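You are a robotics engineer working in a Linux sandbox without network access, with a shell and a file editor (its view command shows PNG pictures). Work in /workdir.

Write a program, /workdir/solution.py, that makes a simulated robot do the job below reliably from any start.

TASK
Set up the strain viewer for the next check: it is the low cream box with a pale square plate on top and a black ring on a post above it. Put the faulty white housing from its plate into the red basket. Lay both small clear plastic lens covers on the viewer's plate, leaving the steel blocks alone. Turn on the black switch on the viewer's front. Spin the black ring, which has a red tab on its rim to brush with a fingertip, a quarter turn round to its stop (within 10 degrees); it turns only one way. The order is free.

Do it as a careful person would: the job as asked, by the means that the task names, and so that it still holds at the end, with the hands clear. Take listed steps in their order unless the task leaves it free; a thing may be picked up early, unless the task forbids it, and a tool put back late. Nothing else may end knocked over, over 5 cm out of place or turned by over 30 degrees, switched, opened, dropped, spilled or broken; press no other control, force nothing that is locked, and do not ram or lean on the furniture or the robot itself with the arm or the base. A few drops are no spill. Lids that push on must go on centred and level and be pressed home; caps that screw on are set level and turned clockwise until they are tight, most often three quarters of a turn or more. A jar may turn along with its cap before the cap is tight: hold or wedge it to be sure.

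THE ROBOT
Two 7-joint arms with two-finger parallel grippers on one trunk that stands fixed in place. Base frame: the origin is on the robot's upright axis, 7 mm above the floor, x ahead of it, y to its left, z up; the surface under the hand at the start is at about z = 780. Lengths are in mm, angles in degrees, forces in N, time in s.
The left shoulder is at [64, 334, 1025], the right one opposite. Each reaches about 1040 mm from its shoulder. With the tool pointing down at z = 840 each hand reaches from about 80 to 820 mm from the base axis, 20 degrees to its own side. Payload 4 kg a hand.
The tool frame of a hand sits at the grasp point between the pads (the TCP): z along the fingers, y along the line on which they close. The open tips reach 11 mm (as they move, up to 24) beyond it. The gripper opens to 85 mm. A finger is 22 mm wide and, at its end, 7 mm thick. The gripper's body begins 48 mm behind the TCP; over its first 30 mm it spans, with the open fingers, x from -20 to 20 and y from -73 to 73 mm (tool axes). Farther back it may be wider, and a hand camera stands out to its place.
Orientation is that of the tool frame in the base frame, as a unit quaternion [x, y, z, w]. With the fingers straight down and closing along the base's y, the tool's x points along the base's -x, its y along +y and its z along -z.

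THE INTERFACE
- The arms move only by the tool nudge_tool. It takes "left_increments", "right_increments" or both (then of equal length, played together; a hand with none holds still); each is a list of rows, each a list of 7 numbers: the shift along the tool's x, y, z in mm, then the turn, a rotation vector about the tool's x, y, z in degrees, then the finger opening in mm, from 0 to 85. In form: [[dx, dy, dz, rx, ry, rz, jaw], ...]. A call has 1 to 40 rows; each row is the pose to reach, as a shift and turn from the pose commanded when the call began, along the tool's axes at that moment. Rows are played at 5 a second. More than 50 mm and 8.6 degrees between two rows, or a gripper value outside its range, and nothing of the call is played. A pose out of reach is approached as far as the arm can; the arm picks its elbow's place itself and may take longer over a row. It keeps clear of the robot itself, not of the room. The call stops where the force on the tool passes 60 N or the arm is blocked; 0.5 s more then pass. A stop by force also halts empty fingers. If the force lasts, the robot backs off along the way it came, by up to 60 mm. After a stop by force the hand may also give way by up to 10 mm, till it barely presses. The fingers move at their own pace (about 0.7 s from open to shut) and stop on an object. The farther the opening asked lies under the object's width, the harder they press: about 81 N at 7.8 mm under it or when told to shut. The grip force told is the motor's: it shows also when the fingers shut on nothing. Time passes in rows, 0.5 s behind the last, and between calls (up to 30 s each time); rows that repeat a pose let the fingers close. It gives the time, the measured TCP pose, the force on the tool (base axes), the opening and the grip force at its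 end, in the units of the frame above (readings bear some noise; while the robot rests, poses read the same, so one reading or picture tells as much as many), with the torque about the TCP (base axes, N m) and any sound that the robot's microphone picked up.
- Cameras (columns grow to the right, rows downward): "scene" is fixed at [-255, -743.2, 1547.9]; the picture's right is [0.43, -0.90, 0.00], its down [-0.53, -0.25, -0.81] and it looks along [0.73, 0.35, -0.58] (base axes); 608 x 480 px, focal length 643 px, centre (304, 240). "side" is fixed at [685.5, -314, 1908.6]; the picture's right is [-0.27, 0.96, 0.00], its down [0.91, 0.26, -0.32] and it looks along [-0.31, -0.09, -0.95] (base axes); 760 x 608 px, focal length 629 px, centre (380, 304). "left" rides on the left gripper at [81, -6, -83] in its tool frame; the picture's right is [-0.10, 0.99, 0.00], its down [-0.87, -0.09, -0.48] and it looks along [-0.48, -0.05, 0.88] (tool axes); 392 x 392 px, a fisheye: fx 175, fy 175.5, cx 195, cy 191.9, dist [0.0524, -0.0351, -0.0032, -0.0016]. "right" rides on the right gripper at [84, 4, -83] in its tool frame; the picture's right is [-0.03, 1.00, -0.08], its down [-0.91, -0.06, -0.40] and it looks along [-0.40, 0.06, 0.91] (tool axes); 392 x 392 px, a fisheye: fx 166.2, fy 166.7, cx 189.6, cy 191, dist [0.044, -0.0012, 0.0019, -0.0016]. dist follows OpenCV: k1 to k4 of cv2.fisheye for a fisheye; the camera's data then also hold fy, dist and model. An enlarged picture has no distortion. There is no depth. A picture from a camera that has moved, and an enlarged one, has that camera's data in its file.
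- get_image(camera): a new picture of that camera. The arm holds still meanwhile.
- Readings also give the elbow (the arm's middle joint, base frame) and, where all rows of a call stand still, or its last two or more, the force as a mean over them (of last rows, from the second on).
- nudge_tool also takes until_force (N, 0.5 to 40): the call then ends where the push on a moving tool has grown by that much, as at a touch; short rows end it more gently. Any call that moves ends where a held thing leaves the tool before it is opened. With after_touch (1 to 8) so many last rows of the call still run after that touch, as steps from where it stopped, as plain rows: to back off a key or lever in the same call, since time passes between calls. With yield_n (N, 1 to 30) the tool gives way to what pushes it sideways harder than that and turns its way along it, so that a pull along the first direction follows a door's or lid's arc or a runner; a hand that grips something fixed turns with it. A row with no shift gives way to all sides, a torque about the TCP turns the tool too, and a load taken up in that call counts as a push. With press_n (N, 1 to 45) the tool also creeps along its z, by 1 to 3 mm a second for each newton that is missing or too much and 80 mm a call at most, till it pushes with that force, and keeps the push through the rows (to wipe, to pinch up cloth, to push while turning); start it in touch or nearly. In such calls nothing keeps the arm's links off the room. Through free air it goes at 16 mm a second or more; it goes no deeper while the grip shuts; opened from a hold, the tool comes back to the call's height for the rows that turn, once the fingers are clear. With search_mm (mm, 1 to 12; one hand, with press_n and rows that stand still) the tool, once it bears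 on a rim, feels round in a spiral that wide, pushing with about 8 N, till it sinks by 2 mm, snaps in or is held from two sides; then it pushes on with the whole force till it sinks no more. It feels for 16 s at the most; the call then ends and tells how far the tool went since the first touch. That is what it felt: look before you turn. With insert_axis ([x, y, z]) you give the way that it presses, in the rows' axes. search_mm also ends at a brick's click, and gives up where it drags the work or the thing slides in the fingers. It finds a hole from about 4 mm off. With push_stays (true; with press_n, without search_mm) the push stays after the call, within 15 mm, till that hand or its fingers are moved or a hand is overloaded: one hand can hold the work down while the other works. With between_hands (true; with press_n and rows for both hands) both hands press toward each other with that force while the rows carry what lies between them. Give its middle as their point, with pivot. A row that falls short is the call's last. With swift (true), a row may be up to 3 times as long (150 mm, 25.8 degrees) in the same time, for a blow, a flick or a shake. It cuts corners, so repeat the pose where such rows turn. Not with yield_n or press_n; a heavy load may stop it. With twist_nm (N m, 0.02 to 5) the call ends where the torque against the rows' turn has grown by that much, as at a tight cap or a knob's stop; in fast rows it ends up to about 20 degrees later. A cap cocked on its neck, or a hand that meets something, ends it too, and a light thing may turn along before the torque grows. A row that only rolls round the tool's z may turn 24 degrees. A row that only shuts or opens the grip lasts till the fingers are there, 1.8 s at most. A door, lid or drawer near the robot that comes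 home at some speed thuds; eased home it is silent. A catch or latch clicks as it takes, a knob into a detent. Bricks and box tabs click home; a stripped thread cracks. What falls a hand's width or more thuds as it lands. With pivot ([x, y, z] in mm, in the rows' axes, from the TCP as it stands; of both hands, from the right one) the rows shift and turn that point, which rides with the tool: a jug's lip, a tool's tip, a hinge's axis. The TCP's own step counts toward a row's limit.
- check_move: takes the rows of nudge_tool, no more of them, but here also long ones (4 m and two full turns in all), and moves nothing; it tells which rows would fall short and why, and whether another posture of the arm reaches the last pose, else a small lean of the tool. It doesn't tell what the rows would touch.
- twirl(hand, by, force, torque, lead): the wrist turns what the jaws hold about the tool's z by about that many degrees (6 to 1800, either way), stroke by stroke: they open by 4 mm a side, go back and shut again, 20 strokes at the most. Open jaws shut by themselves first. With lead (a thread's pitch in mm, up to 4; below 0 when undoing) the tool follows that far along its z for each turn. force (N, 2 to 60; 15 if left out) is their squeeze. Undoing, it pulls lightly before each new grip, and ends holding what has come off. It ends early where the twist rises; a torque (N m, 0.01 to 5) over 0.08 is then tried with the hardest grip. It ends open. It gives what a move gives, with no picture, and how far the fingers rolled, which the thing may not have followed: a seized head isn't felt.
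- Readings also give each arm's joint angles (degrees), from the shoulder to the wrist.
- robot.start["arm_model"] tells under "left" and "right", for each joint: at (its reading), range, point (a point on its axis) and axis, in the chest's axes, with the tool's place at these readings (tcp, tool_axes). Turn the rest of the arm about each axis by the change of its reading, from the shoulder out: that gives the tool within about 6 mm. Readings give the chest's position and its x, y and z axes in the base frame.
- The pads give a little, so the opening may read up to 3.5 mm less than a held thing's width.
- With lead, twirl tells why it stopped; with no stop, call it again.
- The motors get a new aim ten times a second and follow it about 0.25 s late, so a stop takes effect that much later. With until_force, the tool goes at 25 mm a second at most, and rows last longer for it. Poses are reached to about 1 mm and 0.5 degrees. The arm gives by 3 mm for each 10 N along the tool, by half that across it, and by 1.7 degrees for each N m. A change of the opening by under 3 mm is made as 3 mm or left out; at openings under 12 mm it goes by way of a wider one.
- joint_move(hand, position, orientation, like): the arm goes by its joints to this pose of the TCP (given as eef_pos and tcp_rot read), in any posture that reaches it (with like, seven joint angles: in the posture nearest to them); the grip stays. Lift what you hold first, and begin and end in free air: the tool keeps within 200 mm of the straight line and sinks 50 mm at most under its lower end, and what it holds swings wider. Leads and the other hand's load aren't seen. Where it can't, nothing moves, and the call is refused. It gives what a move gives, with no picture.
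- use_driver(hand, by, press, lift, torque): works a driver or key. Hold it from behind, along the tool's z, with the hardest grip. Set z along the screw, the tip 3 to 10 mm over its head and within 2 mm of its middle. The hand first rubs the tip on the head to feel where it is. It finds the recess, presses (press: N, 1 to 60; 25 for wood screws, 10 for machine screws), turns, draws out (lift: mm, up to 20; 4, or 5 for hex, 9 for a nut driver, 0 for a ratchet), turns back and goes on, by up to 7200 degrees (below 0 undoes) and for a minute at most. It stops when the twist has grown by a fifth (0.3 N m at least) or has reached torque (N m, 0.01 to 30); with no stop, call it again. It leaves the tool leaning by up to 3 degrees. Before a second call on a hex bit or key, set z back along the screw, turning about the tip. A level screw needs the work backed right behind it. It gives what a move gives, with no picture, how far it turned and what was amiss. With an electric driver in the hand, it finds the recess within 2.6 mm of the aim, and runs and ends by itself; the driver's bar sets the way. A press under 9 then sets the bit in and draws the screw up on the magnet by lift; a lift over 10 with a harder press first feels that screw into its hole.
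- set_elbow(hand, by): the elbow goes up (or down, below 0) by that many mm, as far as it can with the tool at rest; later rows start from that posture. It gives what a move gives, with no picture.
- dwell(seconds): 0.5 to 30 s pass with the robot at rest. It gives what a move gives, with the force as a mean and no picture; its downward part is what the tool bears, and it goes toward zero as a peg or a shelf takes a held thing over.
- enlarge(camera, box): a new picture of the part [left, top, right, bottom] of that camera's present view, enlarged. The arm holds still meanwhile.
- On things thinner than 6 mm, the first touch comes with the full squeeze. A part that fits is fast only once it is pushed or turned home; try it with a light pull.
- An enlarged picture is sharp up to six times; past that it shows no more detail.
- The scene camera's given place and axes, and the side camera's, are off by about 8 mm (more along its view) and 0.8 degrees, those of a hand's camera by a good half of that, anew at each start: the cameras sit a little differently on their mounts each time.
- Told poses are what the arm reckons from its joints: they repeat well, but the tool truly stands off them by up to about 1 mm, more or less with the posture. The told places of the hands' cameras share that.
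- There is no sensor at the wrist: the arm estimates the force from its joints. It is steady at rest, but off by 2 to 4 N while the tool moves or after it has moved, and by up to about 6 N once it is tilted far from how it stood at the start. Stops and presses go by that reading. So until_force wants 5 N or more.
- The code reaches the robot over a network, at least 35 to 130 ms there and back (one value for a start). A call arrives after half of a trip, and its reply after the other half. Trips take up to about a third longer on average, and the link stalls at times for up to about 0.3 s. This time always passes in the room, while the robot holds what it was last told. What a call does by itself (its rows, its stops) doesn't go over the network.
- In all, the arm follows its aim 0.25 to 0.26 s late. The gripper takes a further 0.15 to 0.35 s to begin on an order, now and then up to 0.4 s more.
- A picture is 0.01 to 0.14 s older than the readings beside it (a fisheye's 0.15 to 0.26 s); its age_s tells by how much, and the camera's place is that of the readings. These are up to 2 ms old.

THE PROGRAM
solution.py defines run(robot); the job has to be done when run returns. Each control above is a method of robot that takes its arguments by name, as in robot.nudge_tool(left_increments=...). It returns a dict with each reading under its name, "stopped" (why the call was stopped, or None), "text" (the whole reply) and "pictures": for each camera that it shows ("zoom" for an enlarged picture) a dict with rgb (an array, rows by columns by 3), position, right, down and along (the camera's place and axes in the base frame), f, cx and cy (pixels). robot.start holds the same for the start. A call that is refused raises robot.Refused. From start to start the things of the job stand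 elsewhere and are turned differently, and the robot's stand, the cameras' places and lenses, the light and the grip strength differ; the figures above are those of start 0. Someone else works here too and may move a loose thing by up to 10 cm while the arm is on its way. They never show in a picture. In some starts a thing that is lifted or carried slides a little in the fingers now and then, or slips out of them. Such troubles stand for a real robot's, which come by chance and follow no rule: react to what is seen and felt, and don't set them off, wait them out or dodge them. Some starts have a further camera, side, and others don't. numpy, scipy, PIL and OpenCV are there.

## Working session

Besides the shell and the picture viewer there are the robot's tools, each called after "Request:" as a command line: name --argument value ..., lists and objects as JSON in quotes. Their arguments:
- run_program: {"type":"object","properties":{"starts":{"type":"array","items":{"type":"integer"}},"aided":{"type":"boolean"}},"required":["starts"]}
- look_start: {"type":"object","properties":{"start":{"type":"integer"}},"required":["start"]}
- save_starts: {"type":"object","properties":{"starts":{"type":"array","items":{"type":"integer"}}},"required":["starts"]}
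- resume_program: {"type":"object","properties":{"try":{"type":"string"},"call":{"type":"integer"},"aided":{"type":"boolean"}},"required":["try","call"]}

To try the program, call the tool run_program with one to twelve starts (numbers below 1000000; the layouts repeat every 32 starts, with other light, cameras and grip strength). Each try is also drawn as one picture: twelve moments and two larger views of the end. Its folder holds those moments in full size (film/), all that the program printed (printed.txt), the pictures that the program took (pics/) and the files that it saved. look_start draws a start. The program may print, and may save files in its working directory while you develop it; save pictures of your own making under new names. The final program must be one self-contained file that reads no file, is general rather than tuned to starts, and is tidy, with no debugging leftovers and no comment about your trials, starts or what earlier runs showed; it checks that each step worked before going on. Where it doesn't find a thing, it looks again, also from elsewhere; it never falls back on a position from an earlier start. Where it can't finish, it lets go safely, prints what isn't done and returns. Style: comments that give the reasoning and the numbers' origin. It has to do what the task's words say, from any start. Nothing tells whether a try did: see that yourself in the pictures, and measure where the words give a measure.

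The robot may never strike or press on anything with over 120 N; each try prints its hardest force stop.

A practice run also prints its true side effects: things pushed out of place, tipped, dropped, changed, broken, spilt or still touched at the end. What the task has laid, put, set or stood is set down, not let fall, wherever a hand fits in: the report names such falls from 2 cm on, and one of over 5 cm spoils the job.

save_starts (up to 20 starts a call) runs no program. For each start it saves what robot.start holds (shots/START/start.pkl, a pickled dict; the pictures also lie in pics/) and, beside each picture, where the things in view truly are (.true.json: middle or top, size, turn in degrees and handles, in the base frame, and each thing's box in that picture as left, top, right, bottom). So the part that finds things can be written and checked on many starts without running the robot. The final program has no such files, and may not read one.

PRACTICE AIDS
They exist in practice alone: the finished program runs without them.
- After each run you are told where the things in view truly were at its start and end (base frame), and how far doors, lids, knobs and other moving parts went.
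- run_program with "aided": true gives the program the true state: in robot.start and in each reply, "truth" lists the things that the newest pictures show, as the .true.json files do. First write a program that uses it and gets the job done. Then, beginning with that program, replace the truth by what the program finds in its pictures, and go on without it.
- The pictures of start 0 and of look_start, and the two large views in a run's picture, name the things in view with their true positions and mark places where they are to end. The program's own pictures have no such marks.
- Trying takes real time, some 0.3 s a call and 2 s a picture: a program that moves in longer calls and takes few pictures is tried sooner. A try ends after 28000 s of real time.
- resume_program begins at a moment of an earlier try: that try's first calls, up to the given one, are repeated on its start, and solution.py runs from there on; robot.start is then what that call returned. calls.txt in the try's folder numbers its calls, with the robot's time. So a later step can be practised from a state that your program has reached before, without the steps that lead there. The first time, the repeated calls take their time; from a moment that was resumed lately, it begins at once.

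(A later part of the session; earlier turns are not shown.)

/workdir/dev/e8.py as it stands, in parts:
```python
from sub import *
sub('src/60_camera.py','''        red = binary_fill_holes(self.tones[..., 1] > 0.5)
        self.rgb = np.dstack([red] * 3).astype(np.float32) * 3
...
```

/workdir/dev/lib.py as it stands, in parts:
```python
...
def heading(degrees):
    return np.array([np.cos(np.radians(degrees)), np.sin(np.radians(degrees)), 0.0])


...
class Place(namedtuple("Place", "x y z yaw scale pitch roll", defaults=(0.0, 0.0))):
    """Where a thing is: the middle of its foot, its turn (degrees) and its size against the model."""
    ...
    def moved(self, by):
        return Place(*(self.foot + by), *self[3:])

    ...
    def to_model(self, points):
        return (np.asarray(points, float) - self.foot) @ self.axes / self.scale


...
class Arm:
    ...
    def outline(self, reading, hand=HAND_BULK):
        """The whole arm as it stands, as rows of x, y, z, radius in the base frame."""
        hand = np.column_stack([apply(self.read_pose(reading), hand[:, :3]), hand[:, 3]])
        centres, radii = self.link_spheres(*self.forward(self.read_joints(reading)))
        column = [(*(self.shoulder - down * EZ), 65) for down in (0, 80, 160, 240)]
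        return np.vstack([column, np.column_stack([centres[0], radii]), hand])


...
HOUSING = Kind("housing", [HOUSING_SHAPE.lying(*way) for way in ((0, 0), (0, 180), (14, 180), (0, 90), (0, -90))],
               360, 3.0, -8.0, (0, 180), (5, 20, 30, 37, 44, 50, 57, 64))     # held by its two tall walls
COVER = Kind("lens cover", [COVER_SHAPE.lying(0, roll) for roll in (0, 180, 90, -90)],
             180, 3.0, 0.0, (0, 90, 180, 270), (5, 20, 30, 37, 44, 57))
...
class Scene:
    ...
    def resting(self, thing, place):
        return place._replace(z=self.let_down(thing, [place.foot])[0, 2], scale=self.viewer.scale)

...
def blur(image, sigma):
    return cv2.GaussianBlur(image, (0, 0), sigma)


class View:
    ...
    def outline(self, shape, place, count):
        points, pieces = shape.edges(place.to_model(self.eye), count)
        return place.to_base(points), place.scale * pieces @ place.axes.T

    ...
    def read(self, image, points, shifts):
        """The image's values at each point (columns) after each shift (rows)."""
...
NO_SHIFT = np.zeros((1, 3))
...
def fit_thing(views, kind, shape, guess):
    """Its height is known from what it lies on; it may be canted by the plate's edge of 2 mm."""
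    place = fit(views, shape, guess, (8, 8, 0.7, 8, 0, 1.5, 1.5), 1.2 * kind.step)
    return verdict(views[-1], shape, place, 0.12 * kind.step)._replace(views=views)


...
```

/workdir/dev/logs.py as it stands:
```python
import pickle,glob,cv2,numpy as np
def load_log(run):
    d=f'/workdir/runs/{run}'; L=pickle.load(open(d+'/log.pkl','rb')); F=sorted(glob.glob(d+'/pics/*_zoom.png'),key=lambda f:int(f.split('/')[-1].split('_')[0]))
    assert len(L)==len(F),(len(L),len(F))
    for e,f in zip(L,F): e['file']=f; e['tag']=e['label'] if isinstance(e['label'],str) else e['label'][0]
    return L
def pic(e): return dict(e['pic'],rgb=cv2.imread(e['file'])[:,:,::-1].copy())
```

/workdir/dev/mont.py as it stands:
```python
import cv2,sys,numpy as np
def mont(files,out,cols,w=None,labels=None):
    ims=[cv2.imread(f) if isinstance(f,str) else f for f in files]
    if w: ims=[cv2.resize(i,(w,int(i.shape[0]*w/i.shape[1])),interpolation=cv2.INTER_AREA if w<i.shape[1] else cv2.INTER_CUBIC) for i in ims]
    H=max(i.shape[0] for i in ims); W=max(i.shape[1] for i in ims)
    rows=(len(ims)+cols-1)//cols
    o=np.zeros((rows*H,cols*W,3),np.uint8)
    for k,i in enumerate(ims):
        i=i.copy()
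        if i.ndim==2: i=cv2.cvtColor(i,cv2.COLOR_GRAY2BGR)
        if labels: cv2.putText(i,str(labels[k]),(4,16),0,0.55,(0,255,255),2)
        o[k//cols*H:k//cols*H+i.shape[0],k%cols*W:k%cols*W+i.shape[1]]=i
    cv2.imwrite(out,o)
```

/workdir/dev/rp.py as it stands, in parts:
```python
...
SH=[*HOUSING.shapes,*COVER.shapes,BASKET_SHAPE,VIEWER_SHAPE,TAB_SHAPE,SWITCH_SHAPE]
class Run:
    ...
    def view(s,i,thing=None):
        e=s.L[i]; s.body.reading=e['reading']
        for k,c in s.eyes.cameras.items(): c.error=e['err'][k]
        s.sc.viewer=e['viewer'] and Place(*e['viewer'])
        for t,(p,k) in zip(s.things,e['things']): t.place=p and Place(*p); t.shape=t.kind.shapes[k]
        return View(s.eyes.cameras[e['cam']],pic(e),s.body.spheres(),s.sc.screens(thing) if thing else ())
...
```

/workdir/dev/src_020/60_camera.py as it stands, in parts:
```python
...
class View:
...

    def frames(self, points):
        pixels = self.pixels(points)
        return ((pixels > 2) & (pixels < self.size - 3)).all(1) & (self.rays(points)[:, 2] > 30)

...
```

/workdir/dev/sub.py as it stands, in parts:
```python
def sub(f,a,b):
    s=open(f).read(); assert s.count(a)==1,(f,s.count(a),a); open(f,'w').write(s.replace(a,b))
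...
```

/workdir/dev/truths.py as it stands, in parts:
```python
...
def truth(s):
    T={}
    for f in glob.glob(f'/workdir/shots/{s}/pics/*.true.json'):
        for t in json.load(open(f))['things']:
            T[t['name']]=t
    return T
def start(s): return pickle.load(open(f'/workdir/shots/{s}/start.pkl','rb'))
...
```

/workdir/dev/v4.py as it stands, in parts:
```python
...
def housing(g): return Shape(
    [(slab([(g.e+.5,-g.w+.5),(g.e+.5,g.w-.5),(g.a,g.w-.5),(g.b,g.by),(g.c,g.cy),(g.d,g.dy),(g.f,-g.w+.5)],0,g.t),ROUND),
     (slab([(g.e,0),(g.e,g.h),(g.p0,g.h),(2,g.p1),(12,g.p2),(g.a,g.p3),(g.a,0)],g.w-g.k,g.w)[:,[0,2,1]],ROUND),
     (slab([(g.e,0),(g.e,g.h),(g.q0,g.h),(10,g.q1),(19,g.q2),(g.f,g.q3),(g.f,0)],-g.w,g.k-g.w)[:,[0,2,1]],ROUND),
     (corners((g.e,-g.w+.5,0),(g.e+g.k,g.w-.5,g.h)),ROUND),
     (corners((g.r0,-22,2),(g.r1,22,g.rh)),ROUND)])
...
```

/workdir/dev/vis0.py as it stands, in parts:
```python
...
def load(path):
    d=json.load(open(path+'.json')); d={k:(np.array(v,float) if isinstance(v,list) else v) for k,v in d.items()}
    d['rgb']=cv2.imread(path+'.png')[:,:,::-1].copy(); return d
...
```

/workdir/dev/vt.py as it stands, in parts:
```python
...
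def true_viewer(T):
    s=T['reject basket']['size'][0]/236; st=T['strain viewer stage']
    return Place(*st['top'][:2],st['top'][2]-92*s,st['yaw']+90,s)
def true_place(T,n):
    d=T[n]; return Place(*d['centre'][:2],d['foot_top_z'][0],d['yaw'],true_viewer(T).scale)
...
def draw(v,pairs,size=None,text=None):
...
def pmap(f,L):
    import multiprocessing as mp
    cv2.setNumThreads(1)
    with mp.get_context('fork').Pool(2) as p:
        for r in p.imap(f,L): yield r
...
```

View /workdir/dev/m1.png

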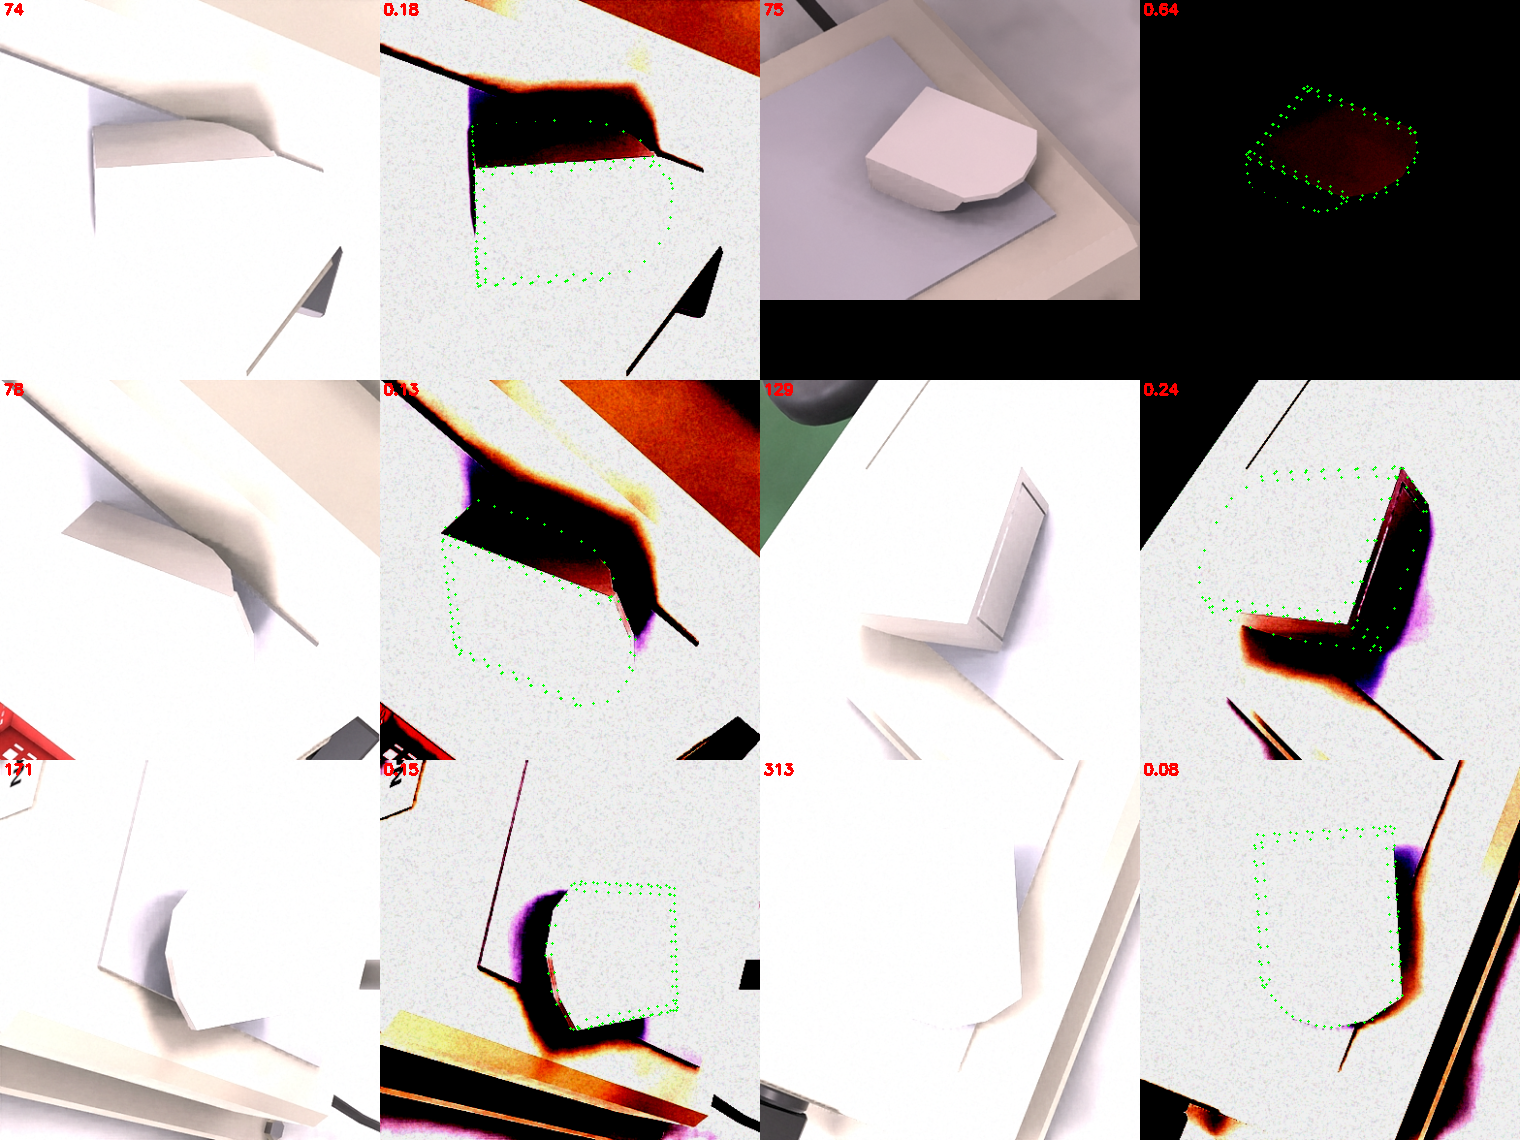

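```bash
cd /workdir/dev && export OMP_NUM_THREADS=1 OPENBLAS_NUM_THREADS=1 && cat > t2.py <<'E'
from rp import *
def one(run):
    try: r=Run(run)
    except Exception as e: return None
    out={}
    for i,e in enumerate(r.L[:140]):
        b=e.get('best')
        if not b or b[1]>8 or not e['viewer'] or 'file' not in e: continue
        # only pictures whose best match is at a believed place
        p=Place(*b[2])
        if not any(t[0] and np.linalg.norm(np.array(t[0][:3])-p.foot)<6 for t in e['things'][1:]): continue
        v=r.view(i); P,_=v.outline(SH[b[1]],p,200)
        sat=(v.read((blur(v.rgb,2).min(2)>251).astype(np.uint8),P,NO_SHIFT)[0]).mean()
        out.setdefault('f' if e['cam']=='scene' else 'h',[]).append((sat,b[0],b[1]))
    return run,out
R=[d.split('/')[-1] for d in sorted(glob.glob('/workdir/runs/01[4-8]_*')+glob.glob('/workdir/runs/02[04]_*'))]
for o in pmap(one,R):
    if o:
        run,out=o
        s=''
        for k in 'hf':
            A=out.get(k,[]); 
            if A and max(a[0] for a in A)>.03: s+=k+' '+' '.join(f'{a[0]:.2f}/{a[1]:.2f}/{a[2]}' for a in sorted(A)[::-1][:4])+'  '
        if s: print(run,s)
print(len(R))
E
python3 t2.py; ls /workdir/shots | wc -l
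```

```text
015_start79 h 0.24/0.45/1 0.01/0.51/1 0.00/0.70/5 0.00/0.69/5  
016_start67 h 0.04/0.53/5 0.00/0.73/0 0.00/0.71/0 0.00/0.67/0  
020_start61 h 0.09/0.67/1 0.02/0.63/1 0.00/0.75/5 0.00/0.74/5  
024_start131 h 0.06/0.36/5 0.04/0.66/5 0.03/0.27/5 0.00/0.69/5  
024_start143 h 0.62/0.19/1 0.56/0.18/1 0.49/0.23/1  
024_start157 f 0.06/0.27/1 0.04/0.64/5 0.04/0.59/5 0.00/0.31/5  
53
40
```

```bash
cd /workdir/dev && export OMP_NUM_THREADS=1 OPENBLAS_NUM_THREADS=1 && cp -r src src_024 && cat sub.py && cat > e.py <<'E'
from sub import *
sub('src/60_camera.py','''    def frames(self, points):''','''    def overlook_glare(self):
        """Where the picture is burnt out to white no edge can show, so a missing one is to prove nothing."""
        self.unexplained = self.unexplained * (blur(self.rgb, 3).min(2) < 252)

    def frames(self, points):''')
E
python3 e.py && ./build.sh dbg.py && cat > t1.py <<'E'
from rp import *
r=Run('024_start143'); I=[]
T=truth(15); tv=true_viewer(T)
for n in T:
    if 'cover' in n or 'housing' in n: print(n,tv.to_model(true_place(T,n).foot))
r.view(78); h0=(r.sc.housing.shape,r.sc.housing.place)
for i in (74,78,79,129,130,171,313):
  for d in (0,8,20):
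    v=r.view(i,r.sc.housing); v.overlook_glare()
    m=fit_thing([v],HOUSING,h0[0],h0[1].moved([d,d/2,0]))
    print(i,d,round(m.score,2),m.place.foot-h0[1].foot,end=' | ')
  print()
E
python3 t1.py; sed -n 70,140p /workdir/runs/024_start143/trace.txt | grep -v measure_v | cut -c1-170
```

```text
def sub(f,a,b):
    s=open(f).read(); assert s.count(a)==1,(f,s.count(a),a); open(f,'w').write(s.replace(a,b))
def between(f,a,b,new):
    s=open(f).read(); i=s.index(a); j=s.index(b,i) if b else len(s); open(f,'w').write(s[:i]+new+s[j:])
faulty housing [-27.51 -49.22  92.  ]
sample lens cover [  81.52 -251.45    0.38]
dull lens cover [221.07 120.07   0.38]
74 0 0.42 [-0.32 -0.09 -0.01] | 74 8 0.01 [6.72 5.18 0.03] | 74 20 -0.0 [20.04 11.19  0.  ] | 
78 0 0.32 [ 0.08  0.14 -0.1 ] | 78 8 0.04 [ 6.75  4.4  -0.03] | 78 20 -0.05 [19.7  11.07  0.01] | 
79 0 0.43 [ 0.01  0.64 -0.13] | 79 8 0.08 [ 6.91  5.07 -0.01] | 79 20 0.14 [20.11 13.03 -0.04] | 
129 0 0.65 [-0.06  0.22  0.05] | 129 8 0.11 [ 7.16  3.97 -0.01] | 129 20 -0.02 [19.37  9.83  0.11] | 
130 0 0.64 [-0.23  0.21  0.09] | 130 8 0.09 [10.11  4.87  0.12] | 130 20 -0.02 [18.29  9.82 -0.02] | 
171 0 0.31 [ 0.39 -0.56  0.15] | 171 8 0.1 [6.96 3.32 0.15] | 171 20 0.02 [19.41 10.6   0.03] | 
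313 0 0.18 [-0.62  0.17  0.01] | 313 8 0.01 [ 7.36  4.36 -0.04] | 313 20 -0.02 [19.89 10.72 -0.15] | 
1072 #821 find_anywhere True lens at [231.5  58.1   0. ] yaw 205 sh 0 [0.34, 0.65, 0.63] cpu 2
1082 #824 find_near True lens at [232.2  58.6   0. ] yaw 204 sh 0 [0.32, 0.53] cpu 1
1082 #824 plan_transfer 7.5 tilt 30 w 38  cpu 12
1097 #824 set_jaw 53.5 53.0  cpu 0
1101 #826 confirm True lens at [232.2  58.6   0. ] yaw 204 sh 0 [0.24, 0.67] cpu 0
1106 #826 stroke 0.5  cpu 0
1108 #826 set_jaw 34.0 36.7  cpu 0
1125 #826   ! nudge_tool stopped in row 10 (right hand): the force on the tool changed by as much as was asked; the F [2.2, -1.3, 1.8] w 36.7 dq 0 []
1125 #826 stroke 5.0  cpu 0
1127 #826 set_jaw 53.5 53.7  cpu 0
1131 #826 set_jaw 85.0 85.3  cpu 0
1136 #826   ! joint_move None F [-1.2, -1.1, -0.8] w 85.3 dq 8 []
1149 #829 find_near False lens at [28.3 29.  92. ] yaw 225 sh 0 [0.32, 0.32] cpu 1
1149 #884 find_anywhere False lens at [28.3 29.  92. ] yaw 225 sh 0 53 tiles [0.25, 0.24, 0.21, 0.21] cpu 32
1192 #888 find_near True lens at [28.2 28.3 92. ] yaw 225 sh 0 [0.17, 0.39] cpu 1
1192 #890 confirm True lens at [  82.2 -249.2    0.9] yaw 320 sh 0 [0.11, 0.44] cpu 0
1201 #893 find_near False lens at [  82.4 -249.4    0.9] yaw 320 sh 0 [0.2, 0.17] cpu 1
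1201 #926 find_anywhere False lens at [  82.4 -249.4    0.9] yaw 320 sh 0 30 tiles [0.3, 0.27, 0.24, 0.24] cpu 20
1229 #929 find_near False lens at [  82.4 -249.5    0.8] yaw 320 sh 0 [0.14, 0.14] cpu 1
1229 #966 find_anywhere False lens at [  82.4 -249.5    0.8] yaw 320 sh 0 35 tiles [0.29, 0.23, 0.23, 0.22] cpu 25
1263 #970 find_near True lens at [  84.4 -251.3   -0.1] yaw 320 sh 0 [0.14, 0.41] cpu 1
1263 #970 plan_transfer 6.8 tilt 37 w 38  cpu 7
1274 #970 set_jaw 53.4 53.0  cpu 0
1297 #972 confirm True lens at [  84.4 -251.3   -0.1] yaw 320 sh 0 [0.0, 0.4] cpu 0
1302 #972 stroke 0.7  cpu 0
1304 #972 set_jaw 33.9 36.7  cpu 0
1317 #972   ! nudge_tool stopped in row 4 (right hand): the force on the tool changed by as much as was asked; the  F [0.6, -1.0, 0.0] w 36.7 dq 0 []
1317 #972 stroke 26.5  cpu 0
1318 #972   ! nudge_tool stopped in row 3 (right hand): the force on the tool changed by as much as was asked; the  F [0.8, -0.4, -1.0] w 36.7 dq 0 []
1320 #972 set_jaw 53.4 53.7  cpu 0
1323 #972 set_jaw 85.0 85.3  cpu 0
1327 #976 find_near False lens at [-33.2 -32.6  92. ] yaw 45 sh 0 [0.13, 0.14] cpu 1
1327 #1027 find_near True lens at [-17.8 -42.5  92. ] yaw 224 sh 0 [0.46, 0.37] cpu 1
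1327 #1027 find_anywhere True lens at [-17.8 -42.5  92. ] yaw 224 sh 0 50 tiles [0.46, 0.44, 0.37, 0.32] cpu 34
1372 #1031 find_near False lens at [-17.8 -42.4  92.1] yaw 224 sh 0 [0.22, 0.23] cpu 1
1372 #1071 find_anywhere False lens at [-17.8 -42.4  92.1] yaw 224 sh 0 38 tiles [0.35, 0.33, 0.24, 0.22] cpu 26
1412 #1075 find_near True lens at [-10.1 -71.5  92. ] yaw 205 sh 3 [0.18, 0.37] cpu 1
1412 #1075 plan_transfer 9.5 tilt 33 w 58  cpu 1
1418 #1075 set_jaw 72.7 73.1  cpu 0
1423 #1077 confirm False lens at [-10.1 -71.5  92. ] yaw 205 sh 3 [-0.0, -0.0] cpu 0
1426 #1077 set_jaw 85.0 85.3  cpu 0
1430 #1081 find_near False lens at [-10.1 -71.6  91.9] yaw 205 sh 3 [0.13, 0.12] cpu 1
1430 #1130 find_near True lens at [-17.8 -42.5  92. ] yaw 225 sh 0 [0.44, 0.41] cpu 1
1430 #1130 find_anywhere True lens at [-17.8 -42.5  92. ] yaw 225 sh 0 47 tiles [0.44, 0.41, 0.39, 0.26] cpu 32
1470 #1134 find_near False lens at [-17.8 -42.5  92. ] yaw 225 sh 0 [0.11, 0.14] cpu 1
1470 #1181 find_anywhere False lens at [-17.8 -42.5  92. ] yaw 225 sh 0 44 tiles [0.24, 0.23, 0.23, 0.22] cpu 30
1517 #1185 find_near False lens at [-17.8 -42.5  92. ] yaw 225 sh 0 [0.24, 0.3] cpu 1
1517 #1212 find_near True lens at [131.3 -97.7  13.9] yaw 180 sh 3 [0.22, 0.4] cpu 1
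1517 #1212 find_anywhere True lens at [131.3 -97.7  13.9] yaw 180 sh 3 25 tiles [0.52, 0.4, 0.23, 0.22] cpu 19
1549 #1216 find_near True lens at [156.4 -38.5  14.1] yaw 261 sh 1 [0.13, 0.39] cpu 1
1549 #1216 plan_transfer None  cpu 2
1549 #1216 plan_transfer None  cpu 2
1549 #1216 plan_push [184.2 -37.9  14.1]  cpu 22
1578 #1216 set_jaw 0.0 0.0  cpu 0
1583 #1218 confirm False lens at [156.4 -38.5  14.1] yaw 261 sh 1 [-0.09, -0.01] cpu 0
1588 #1218 stroke 0.6  cpu 0
1593 #1218 set_jaw 85.0 85.3  cpu 0
```

```bash
cd /workdir/dev && export OMP_NUM_THREADS=1 OPENBLAS_NUM_THREADS=1 && cat > t1.py <<'E'
from rp import *
r=Run('024_start143'); I=[]
for i,k in ((808,0),(812,0),(823,0),(825,0),(828,0),(887,0),(889,1),(892,1),(928,1),(969,1),(971,1),(972,1)):
    t=r.sc.covers[k]; v=r.view(i,t); p=r.sc.resting(t,t.place)
    m0=fit_thing([v],COVER,t.shape,p)
    v=r.view(i,t); v.overlook_glare()
    m=fit_thing([v],COVER,t.shape,p)
    W=[fit_thing([v],COVER,t.shape,p.moved(d*heading(a))).score for d in (9,20) for a in range(0,360,60)]
    print(i,round(m0.score,2),round(m.score,2),m.place.foot-p.foot,round(max(W),2))
    I.append(draw(v,[(t.shape,m.place)] if i%2 else [],380,f'{i} {m.score:.2f}'))
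mont(I,'m1.png',4)
E
python3 t1.py
```

```text
808 0.2 0.25 [-1.38  3.37 -0.03] 0.38
812 0.15 0.22 [-1.23  0.7  -0.06] 0.37
823 0.31 0.49 [-0.14 -0.57  0.19] 0.29
825 0.25 0.72 [-0.16  0.33 -0.03] 0.27
828 0.26 0.42 [-0.34 -0.82  0.05] 0.48
887 0.36 0.49 [-0.06  0.74 -0.06] 0.25
889 0.11 0.31 [-0.44  1.17 -0.06] 0.1
892 0.12 0.32 [-1.28  1.3   0.12] 0.18
928 0.16 0.46 [-0.38  1.19 -0.14] 0.18
969 0.11 0.2 [-2.56  1.83 -0.05] 0.13
971 0.02 0.0 [0.59 0.27 0.13] 0.01
972 0.4 0.4 [ 2.89 -0.75 -0.02] 0.3
```

View /workdir/dev/m1.png

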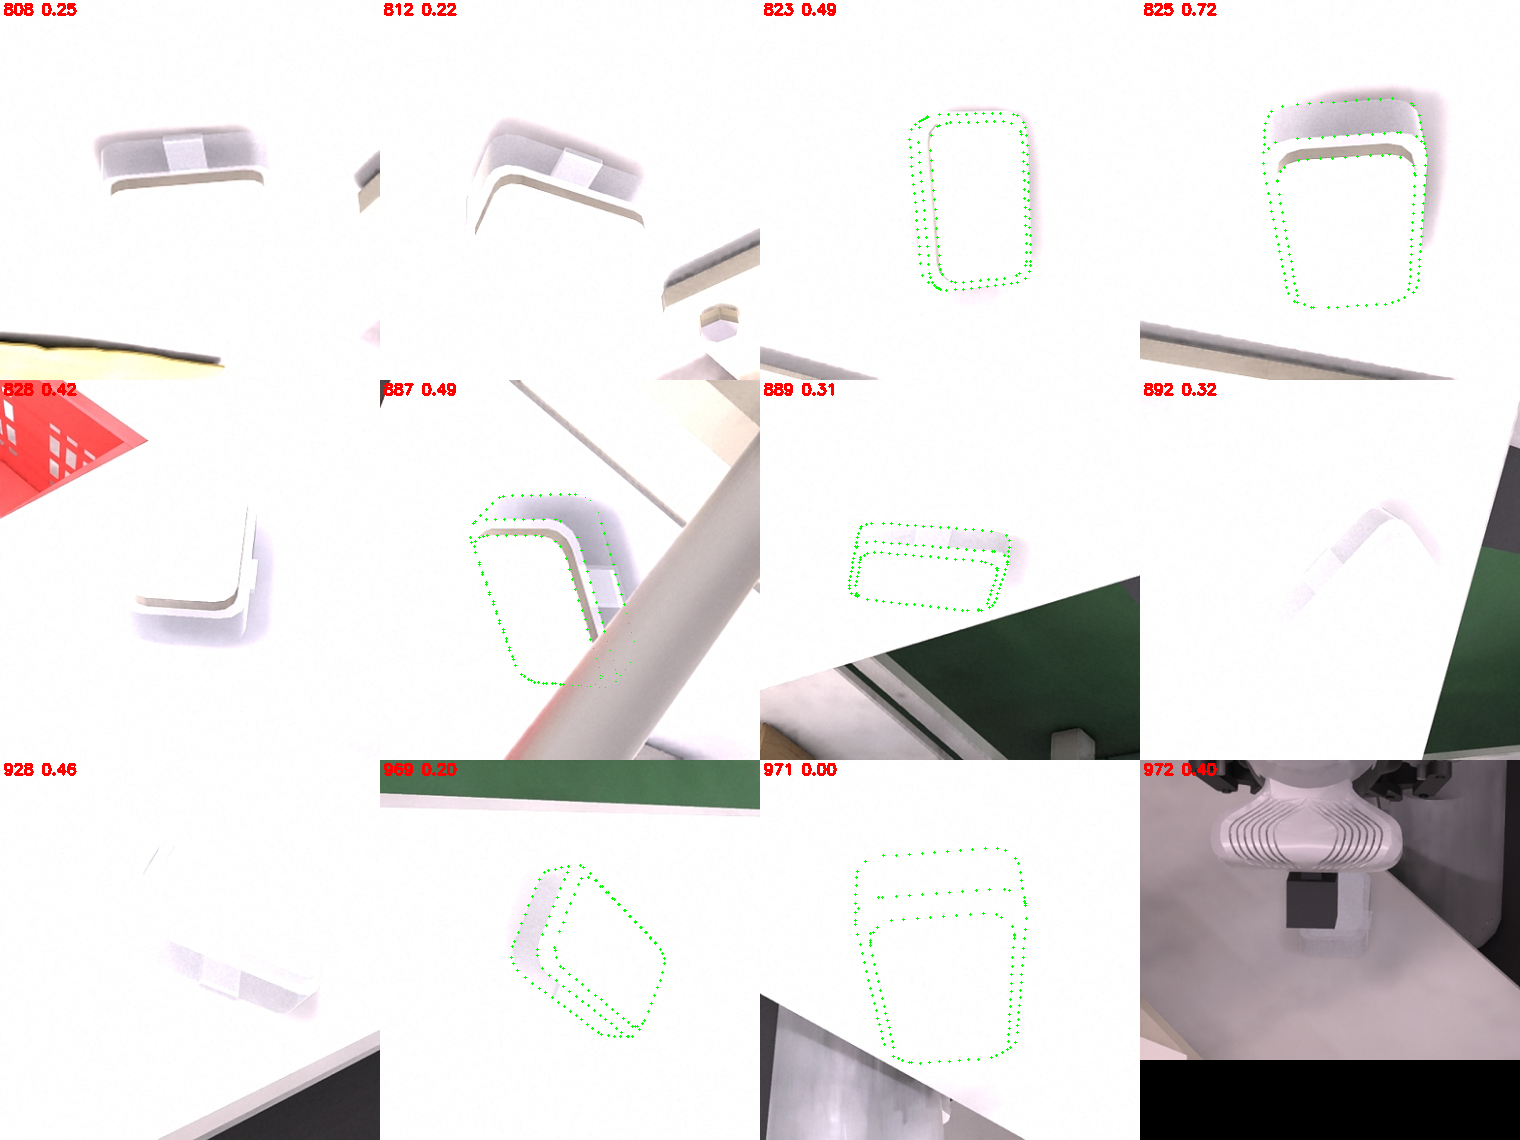

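```bash
cd /workdir/dev && export OMP_NUM_THREADS=1 OPENBLAS_NUM_THREADS=1 && cp src_024/60_camera.py src/ && cat > t1.py <<'E'
from rp import *
I=[]
for run in ('024_start143','015_start79','018_start47'):
    r=Run(run)
    for c in ('scene','right','left','side'):
        p=r.start['pictures'].get(c)
        im=np.zeros((380,380,3),np.uint8) if p is None else cv2.resize(p['rgb'][:,:,::-1],(380,380))
        I.append(np.ascontiguousarray(im))
        if p is not None: print(run,c,p['rgb'].mean().round(),np.percentile(p['rgb'].mean(2),[50,90,97,99.5]),(p['rgb'].min(2)>250).mean().round(3))
mont(I,'m1.png',4)
E
python3 t1.py
```

```text
024_start143 scene 127.0 [136.   195.   208.67 215.  ] 0.0
024_start143 right 117.0 [ 95.67 254.67 255.   255.  ] 0.182
024_start143 left 58.0 [ 42.67 133.67 147.33 160.  ] 0.0
024_start143 side 116.0 [ 95.   202.67 225.67 237.67] 0.0
015_start79 scene 118.0 [132.   175.67 185.67 201.  ] 0.0
015_start79 right 82.0 [ 60.   206.33 226.   245.  ] 0.003
015_start79 left 73.0 [ 58.67 164.   176.67 185.67] 0.0
015_start79 side 145.0 [134.   234.67 253.   255.  ] 0.034
018_start47 scene 107.0 [119.33 162.33 170.33 187.67] 0.0
018_start47 right 67.0 [ 44.33 176.67 186.67 199.67] 0.0
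018_start47 left 69.0 [ 53.   156.33 165.67 180.67] 0.0
018_start47 side 113.0 [126.33 171.67 182.33 195.  ] 0.0
```

View /workdir/dev/m1.png

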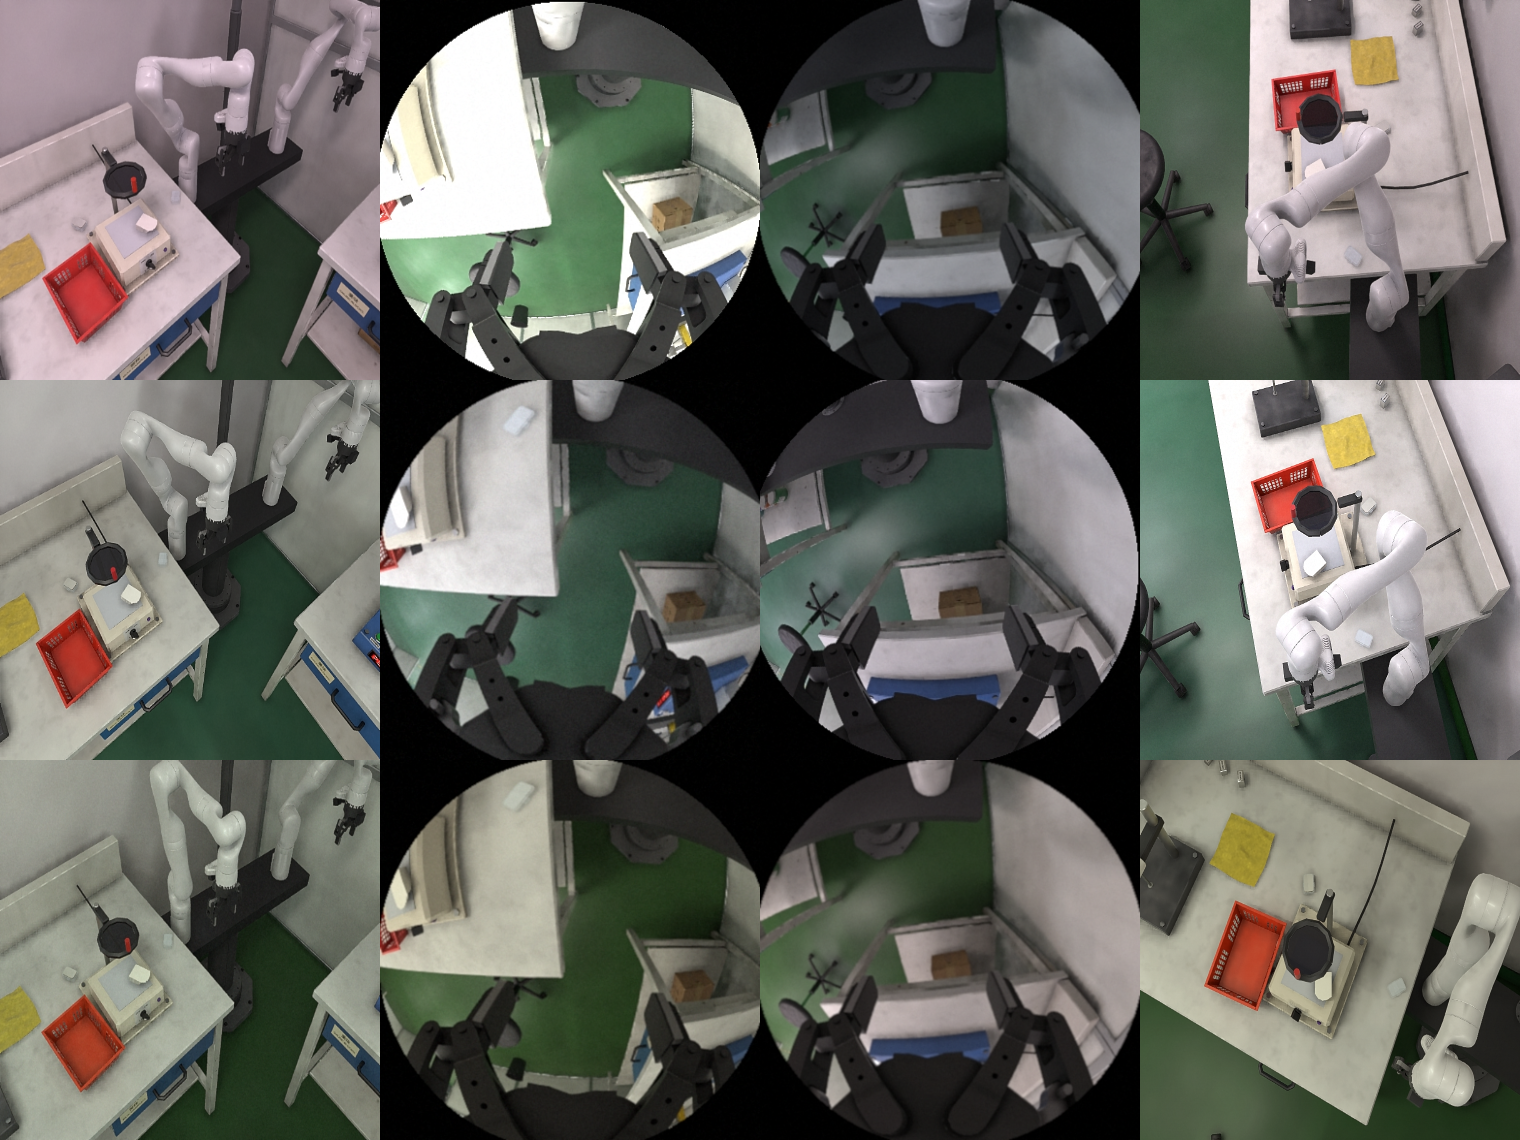

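Request:
save_starts --starts '[200,201,202,203,204,205,206,207,208,209,210,211,212,213,214,215,216,217,218,219]'

```text
shots/200: start.pkl, pics/000_scene.true.json, pics/000_right.true.json, pics/000_left.true.json, pics/000_side.true.json
shots/201: start.pkl, pics/000_scene.true.json, pics/000_right.true.json, pics/000_left.true.json, pics/000_side.true.json
shots/202: start.pkl, pics/000_scene.true.json, pics/000_right.true.json, pics/000_left.true.json, pics/000_side.true.json
shots/203: start.pkl, pics/000_scene.true.json, pics/000_right.true.json, pics/000_left.true.json, pics/000_side.true.json
shots/204: start.pkl, pics/000_scene.true.json, pics/000_right.true.json, pics/000_left.true.json, pics/000_side.true.json
shots/205: start.pkl, pics/000_scene.true.json, pics/000_right.true.json, pics/000_left.true.json, pics/000_side.true.json
shots/206: start.pkl, pics/000_scene.true.json, pics/000_right.true.json, pics/000_left.true.json, pics/000_side.true.json
shots/207: start.pkl, pics/000_scene.true.json, pics/000_right.true.json, pics/000_left.true.json, pics/000_side.true.json
shots/208: start.pkl, pics/000_scene.true.json, pics/000_right.true.json, pics/000_left.true.json, pics/000_side.true.json
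shots/209: start.pkl, pics/000_scene.true.json, pics/000_right.true.json, pics/000_left.true.json, pics/000_side.true.json
shots/210: start.pkl, pics/000_scene.true.json, pics/000_right.true.json, pics/000_left.true.json, pics/000_side.true.json
shots/211: start.pkl, pics/000_scene.true.json, pics/000_right.true.json, pics/000_left.true.json, pics/000_side.true.json
shots/212: start.pkl, pics/000_scene.true.json, pics/000_right.true.json, pics/000_left.true.json, pics/000_side.true.json
shots/213: start.pkl, pics/000_scene.true.json, pics/000_right.true.json, pics/000_left.true.json, pics/000_side.true.json
shots/214: start.pkl, pics/000_scene.true.json, pics/000_right.true.json, pics/000_left.true.json, pics/000_side.true.json
shots/215: start.pkl, pics/000_scene.true.json, pics/000_right.true.json, pics/000_left.true.json, pics/000_side.true.json
shots/216: start.pkl, pics/000_scene.true.json, pics/000_right.true.json, pics/000_left.true.json, pics/000_side.true.json
shots/217: start.pkl, pics/000_scene.true.json, pics/000_right.true.json, pics/000_left.true.json, pics/000_side.true.json
shots/218: start.pkl, pics/000_scene.true.json, pics/000_right.true.json, pics/000_left.true.json, pics/000_side.true.json
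shots/219: start.pkl, pics/000_scene.true.json, pics/000_right.true.json, pics/000_left.true.json, pics/000_side.true.json
```

Request:
save_starts --starts '[220,221,222,223,224,225,226,227,228,229,230,231,232,233,234,235,236,237,238,239]'

```text
shots/220: start.pkl, pics/000_scene.true.json, pics/000_right.true.json, pics/000_left.true.json, pics/000_side.true.json
shots/221: start.pkl, pics/000_scene.true.json, pics/000_right.true.json, pics/000_left.true.json, pics/000_side.true.json
shots/222: start.pkl, pics/000_scene.true.json, pics/000_right.true.json, pics/000_left.true.json, pics/000_side.true.json
shots/223: start.pkl, pics/000_scene.true.json, pics/000_right.true.json, pics/000_left.true.json, pics/000_side.true.json
shots/224: start.pkl, pics/000_scene.true.json, pics/000_right.true.json, pics/000_left.true.json, pics/000_side.true.json
shots/225: start.pkl, pics/000_scene.true.json, pics/000_right.true.json, pics/000_left.true.json, pics/000_side.true.json
shots/226: start.pkl, pics/000_scene.true.json, pics/000_right.true.json, pics/000_left.true.json, pics/000_side.true.json
shots/227: start.pkl, pics/000_scene.true.json, pics/000_right.true.json, pics/000_left.true.json, pics/000_side.true.json
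shots/228: start.pkl, pics/000_scene.true.json, pics/000_right.true.json, pics/000_left.true.json, pics/000_side.true.json
shots/229: start.pkl, pics/000_scene.true.json, pics/000_right.true.json, pics/000_left.true.json, pics/000_side.true.json
shots/230: start.pkl, pics/000_scene.true.json, pics/000_right.true.json, pics/000_left.true.json, pics/000_side.true.json
shots/231: start.pkl, pics/000_scene.true.json, pics/000_right.true.json, pics/000_left.true.json, pics/000_side.true.json
shots/232: start.pkl, pics/000_scene.true.json, pics/000_right.true.json, pics/000_left.true.json, pics/000_side.true.json
shots/233: start.pkl, pics/000_scene.true.json, pics/000_right.true.json, pics/000_left.true.json, pics/000_side.true.json
shots/234: start.pkl, pics/000_scene.true.json, pics/000_right.true.json, pics/000_left.true.json, pics/000_side.true.json
shots/235: start.pkl, pics/000_scene.true.json, pics/000_right.true.json, pics/000_left.true.json, pics/000_side.true.json
shots/236: start.pkl, pics/000_scene.true.json, pics/000_right.true.json, pics/000_left.true.json, pics/000_side.true.json
shots/237: start.pkl, pics/000_scene.true.json, pics/000_right.true.json, pics/000_left.true.json, pics/000_side.true.json
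shots/238: start.pkl, pics/000_scene.true.json, pics/000_right.true.json, pics/000_left.true.json, pics/000_side.true.json
shots/239: start.pkl, pics/000_scene.true.json, pics/000_right.true.json, pics/000_left.true.json, pics/000_side.true.json
```

```bash
ls /workdir/shots | wc -l
```

```text
80
```

```bash
cd /workdir/dev && export OMP_NUM_THREADS=1 OPENBLAS_NUM_THREADS=1 && cat > expo.py <<'E'
from vt import *
rows=[]
S={}
for d in glob.glob('/workdir/shots/*'):
    n=int(d.split('/')[-1]); S[n]=pickle.load(open(d+'/start.pkl','rb'))['pictures']
for d in glob.glob('/workdir/runs/0*/log.pkl'):
    n=int(d.split('start')[1].split('/')[0])
    if n not in S:
        try: S[n]=pickle.load(open(d,'rb'))['start']['pictures']
        except Exception as e: pass
for n,P in sorted(S.items()):
    tv=true_viewer(truth(n%32)); hand='left' if tv.y>0 else 'right'
    r=[n]
    for c in ('scene',hand):
        g=P[c]['rgb'].astype(np.float32); m=g.mean(2)
        noise=np.median(np.abs(m-cv2.medianBlur(m,3))[m>40]+0)
        r+=[np.percentile(m,93),(g.min(2)>248).mean(),np.abs(m-blur(m,1))[m>40].mean()]
    rows.append(r)
A=np.array(rows); print(len(A))
for name,k,s in (('scene bright',2,-1),('scene dark',1,1),('hand bright',5,-1),('hand dark',4,1),('scene grain',3,-1),('hand grain',6,-1),('scene soft',3,1),('hand soft',6,1)):
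    o=np.argsort(s*A[:,k])[:8]; print(name,[(int(A[i,0]),round(A[i,k],3)) for i in o])
E
python3 expo.py
```

```text
129
scene bright [(157, np.float64(0.048)), (1, np.float64(0.024)), (39, np.float64(0.017)), (209, np.float64(0.017)), (10, np.float64(0.013)), (205, np.float64(0.013)), (223, np.float64(0.012)), (215, np.float64(0.011))]
scene dark [(206, np.float64(135.667)), (5, np.float64(143.333)), (77, np.float64(150.667)), (238, np.float64(153.333)), (232, np.float64(154.667)), (202, np.float64(155.333)), (45, np.float64(155.667)), (28, np.float64(156.333))]
hand bright [(143, np.float64(0.186)), (142, np.float64(0.049)), (15, np.float64(0.022)), (25, np.float64(0.01)), (23, np.float64(0.008)), (21, np.float64(0.008)), (131, np.float64(0.007)), (26, np.float64(0.004))]
hand dark [(71, np.float64(133.0)), (40, np.float64(140.0)), (203, np.float64(149.667)), (153, np.float64(152.667)), (206, np.float64(152.667)), (43, np.float64(154.667)), (36, np.float64(155.667)), (62, np.float64(156.0))]
scene grain [(70, np.float64(3.929)), (222, np.float64(3.861)), (213, np.float64(3.714)), (65, np.float64(3.699)), (230, np.float64(3.659)), (236, np.float64(3.659)), (68, np.float64(3.643)), (21, np.float64(3.569))]
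hand grain [(143, np.float64(3.884)), (23, np.float64(3.706)), (154, np.float64(3.598)), (201, np.float64(3.588)), (224, np.float64(3.452)), (14, np.float64(3.393)), (22, np.float64(3.381)), (215, np.float64(3.371))]
scene soft [(143, np.float64(1.74)), (77, np.float64(1.75)), (28, np.float64(1.76)), (0, np.float64(1.785)), (8, np.float64(1.826)), (207, np.float64(1.83)), (226, np.float64(1.833)), (63, np.float64(1.857))]
hand soft [(59, np.float64(1.363)), (28, np.float64(1.376)), (214, np.float64(1.493)), (52, np.float64(1.543)), (44, np.float64(1.613)), (29, np.float64(1.625)), (43, np.float64(1.717)), (46, np.float64(1.732))]
```

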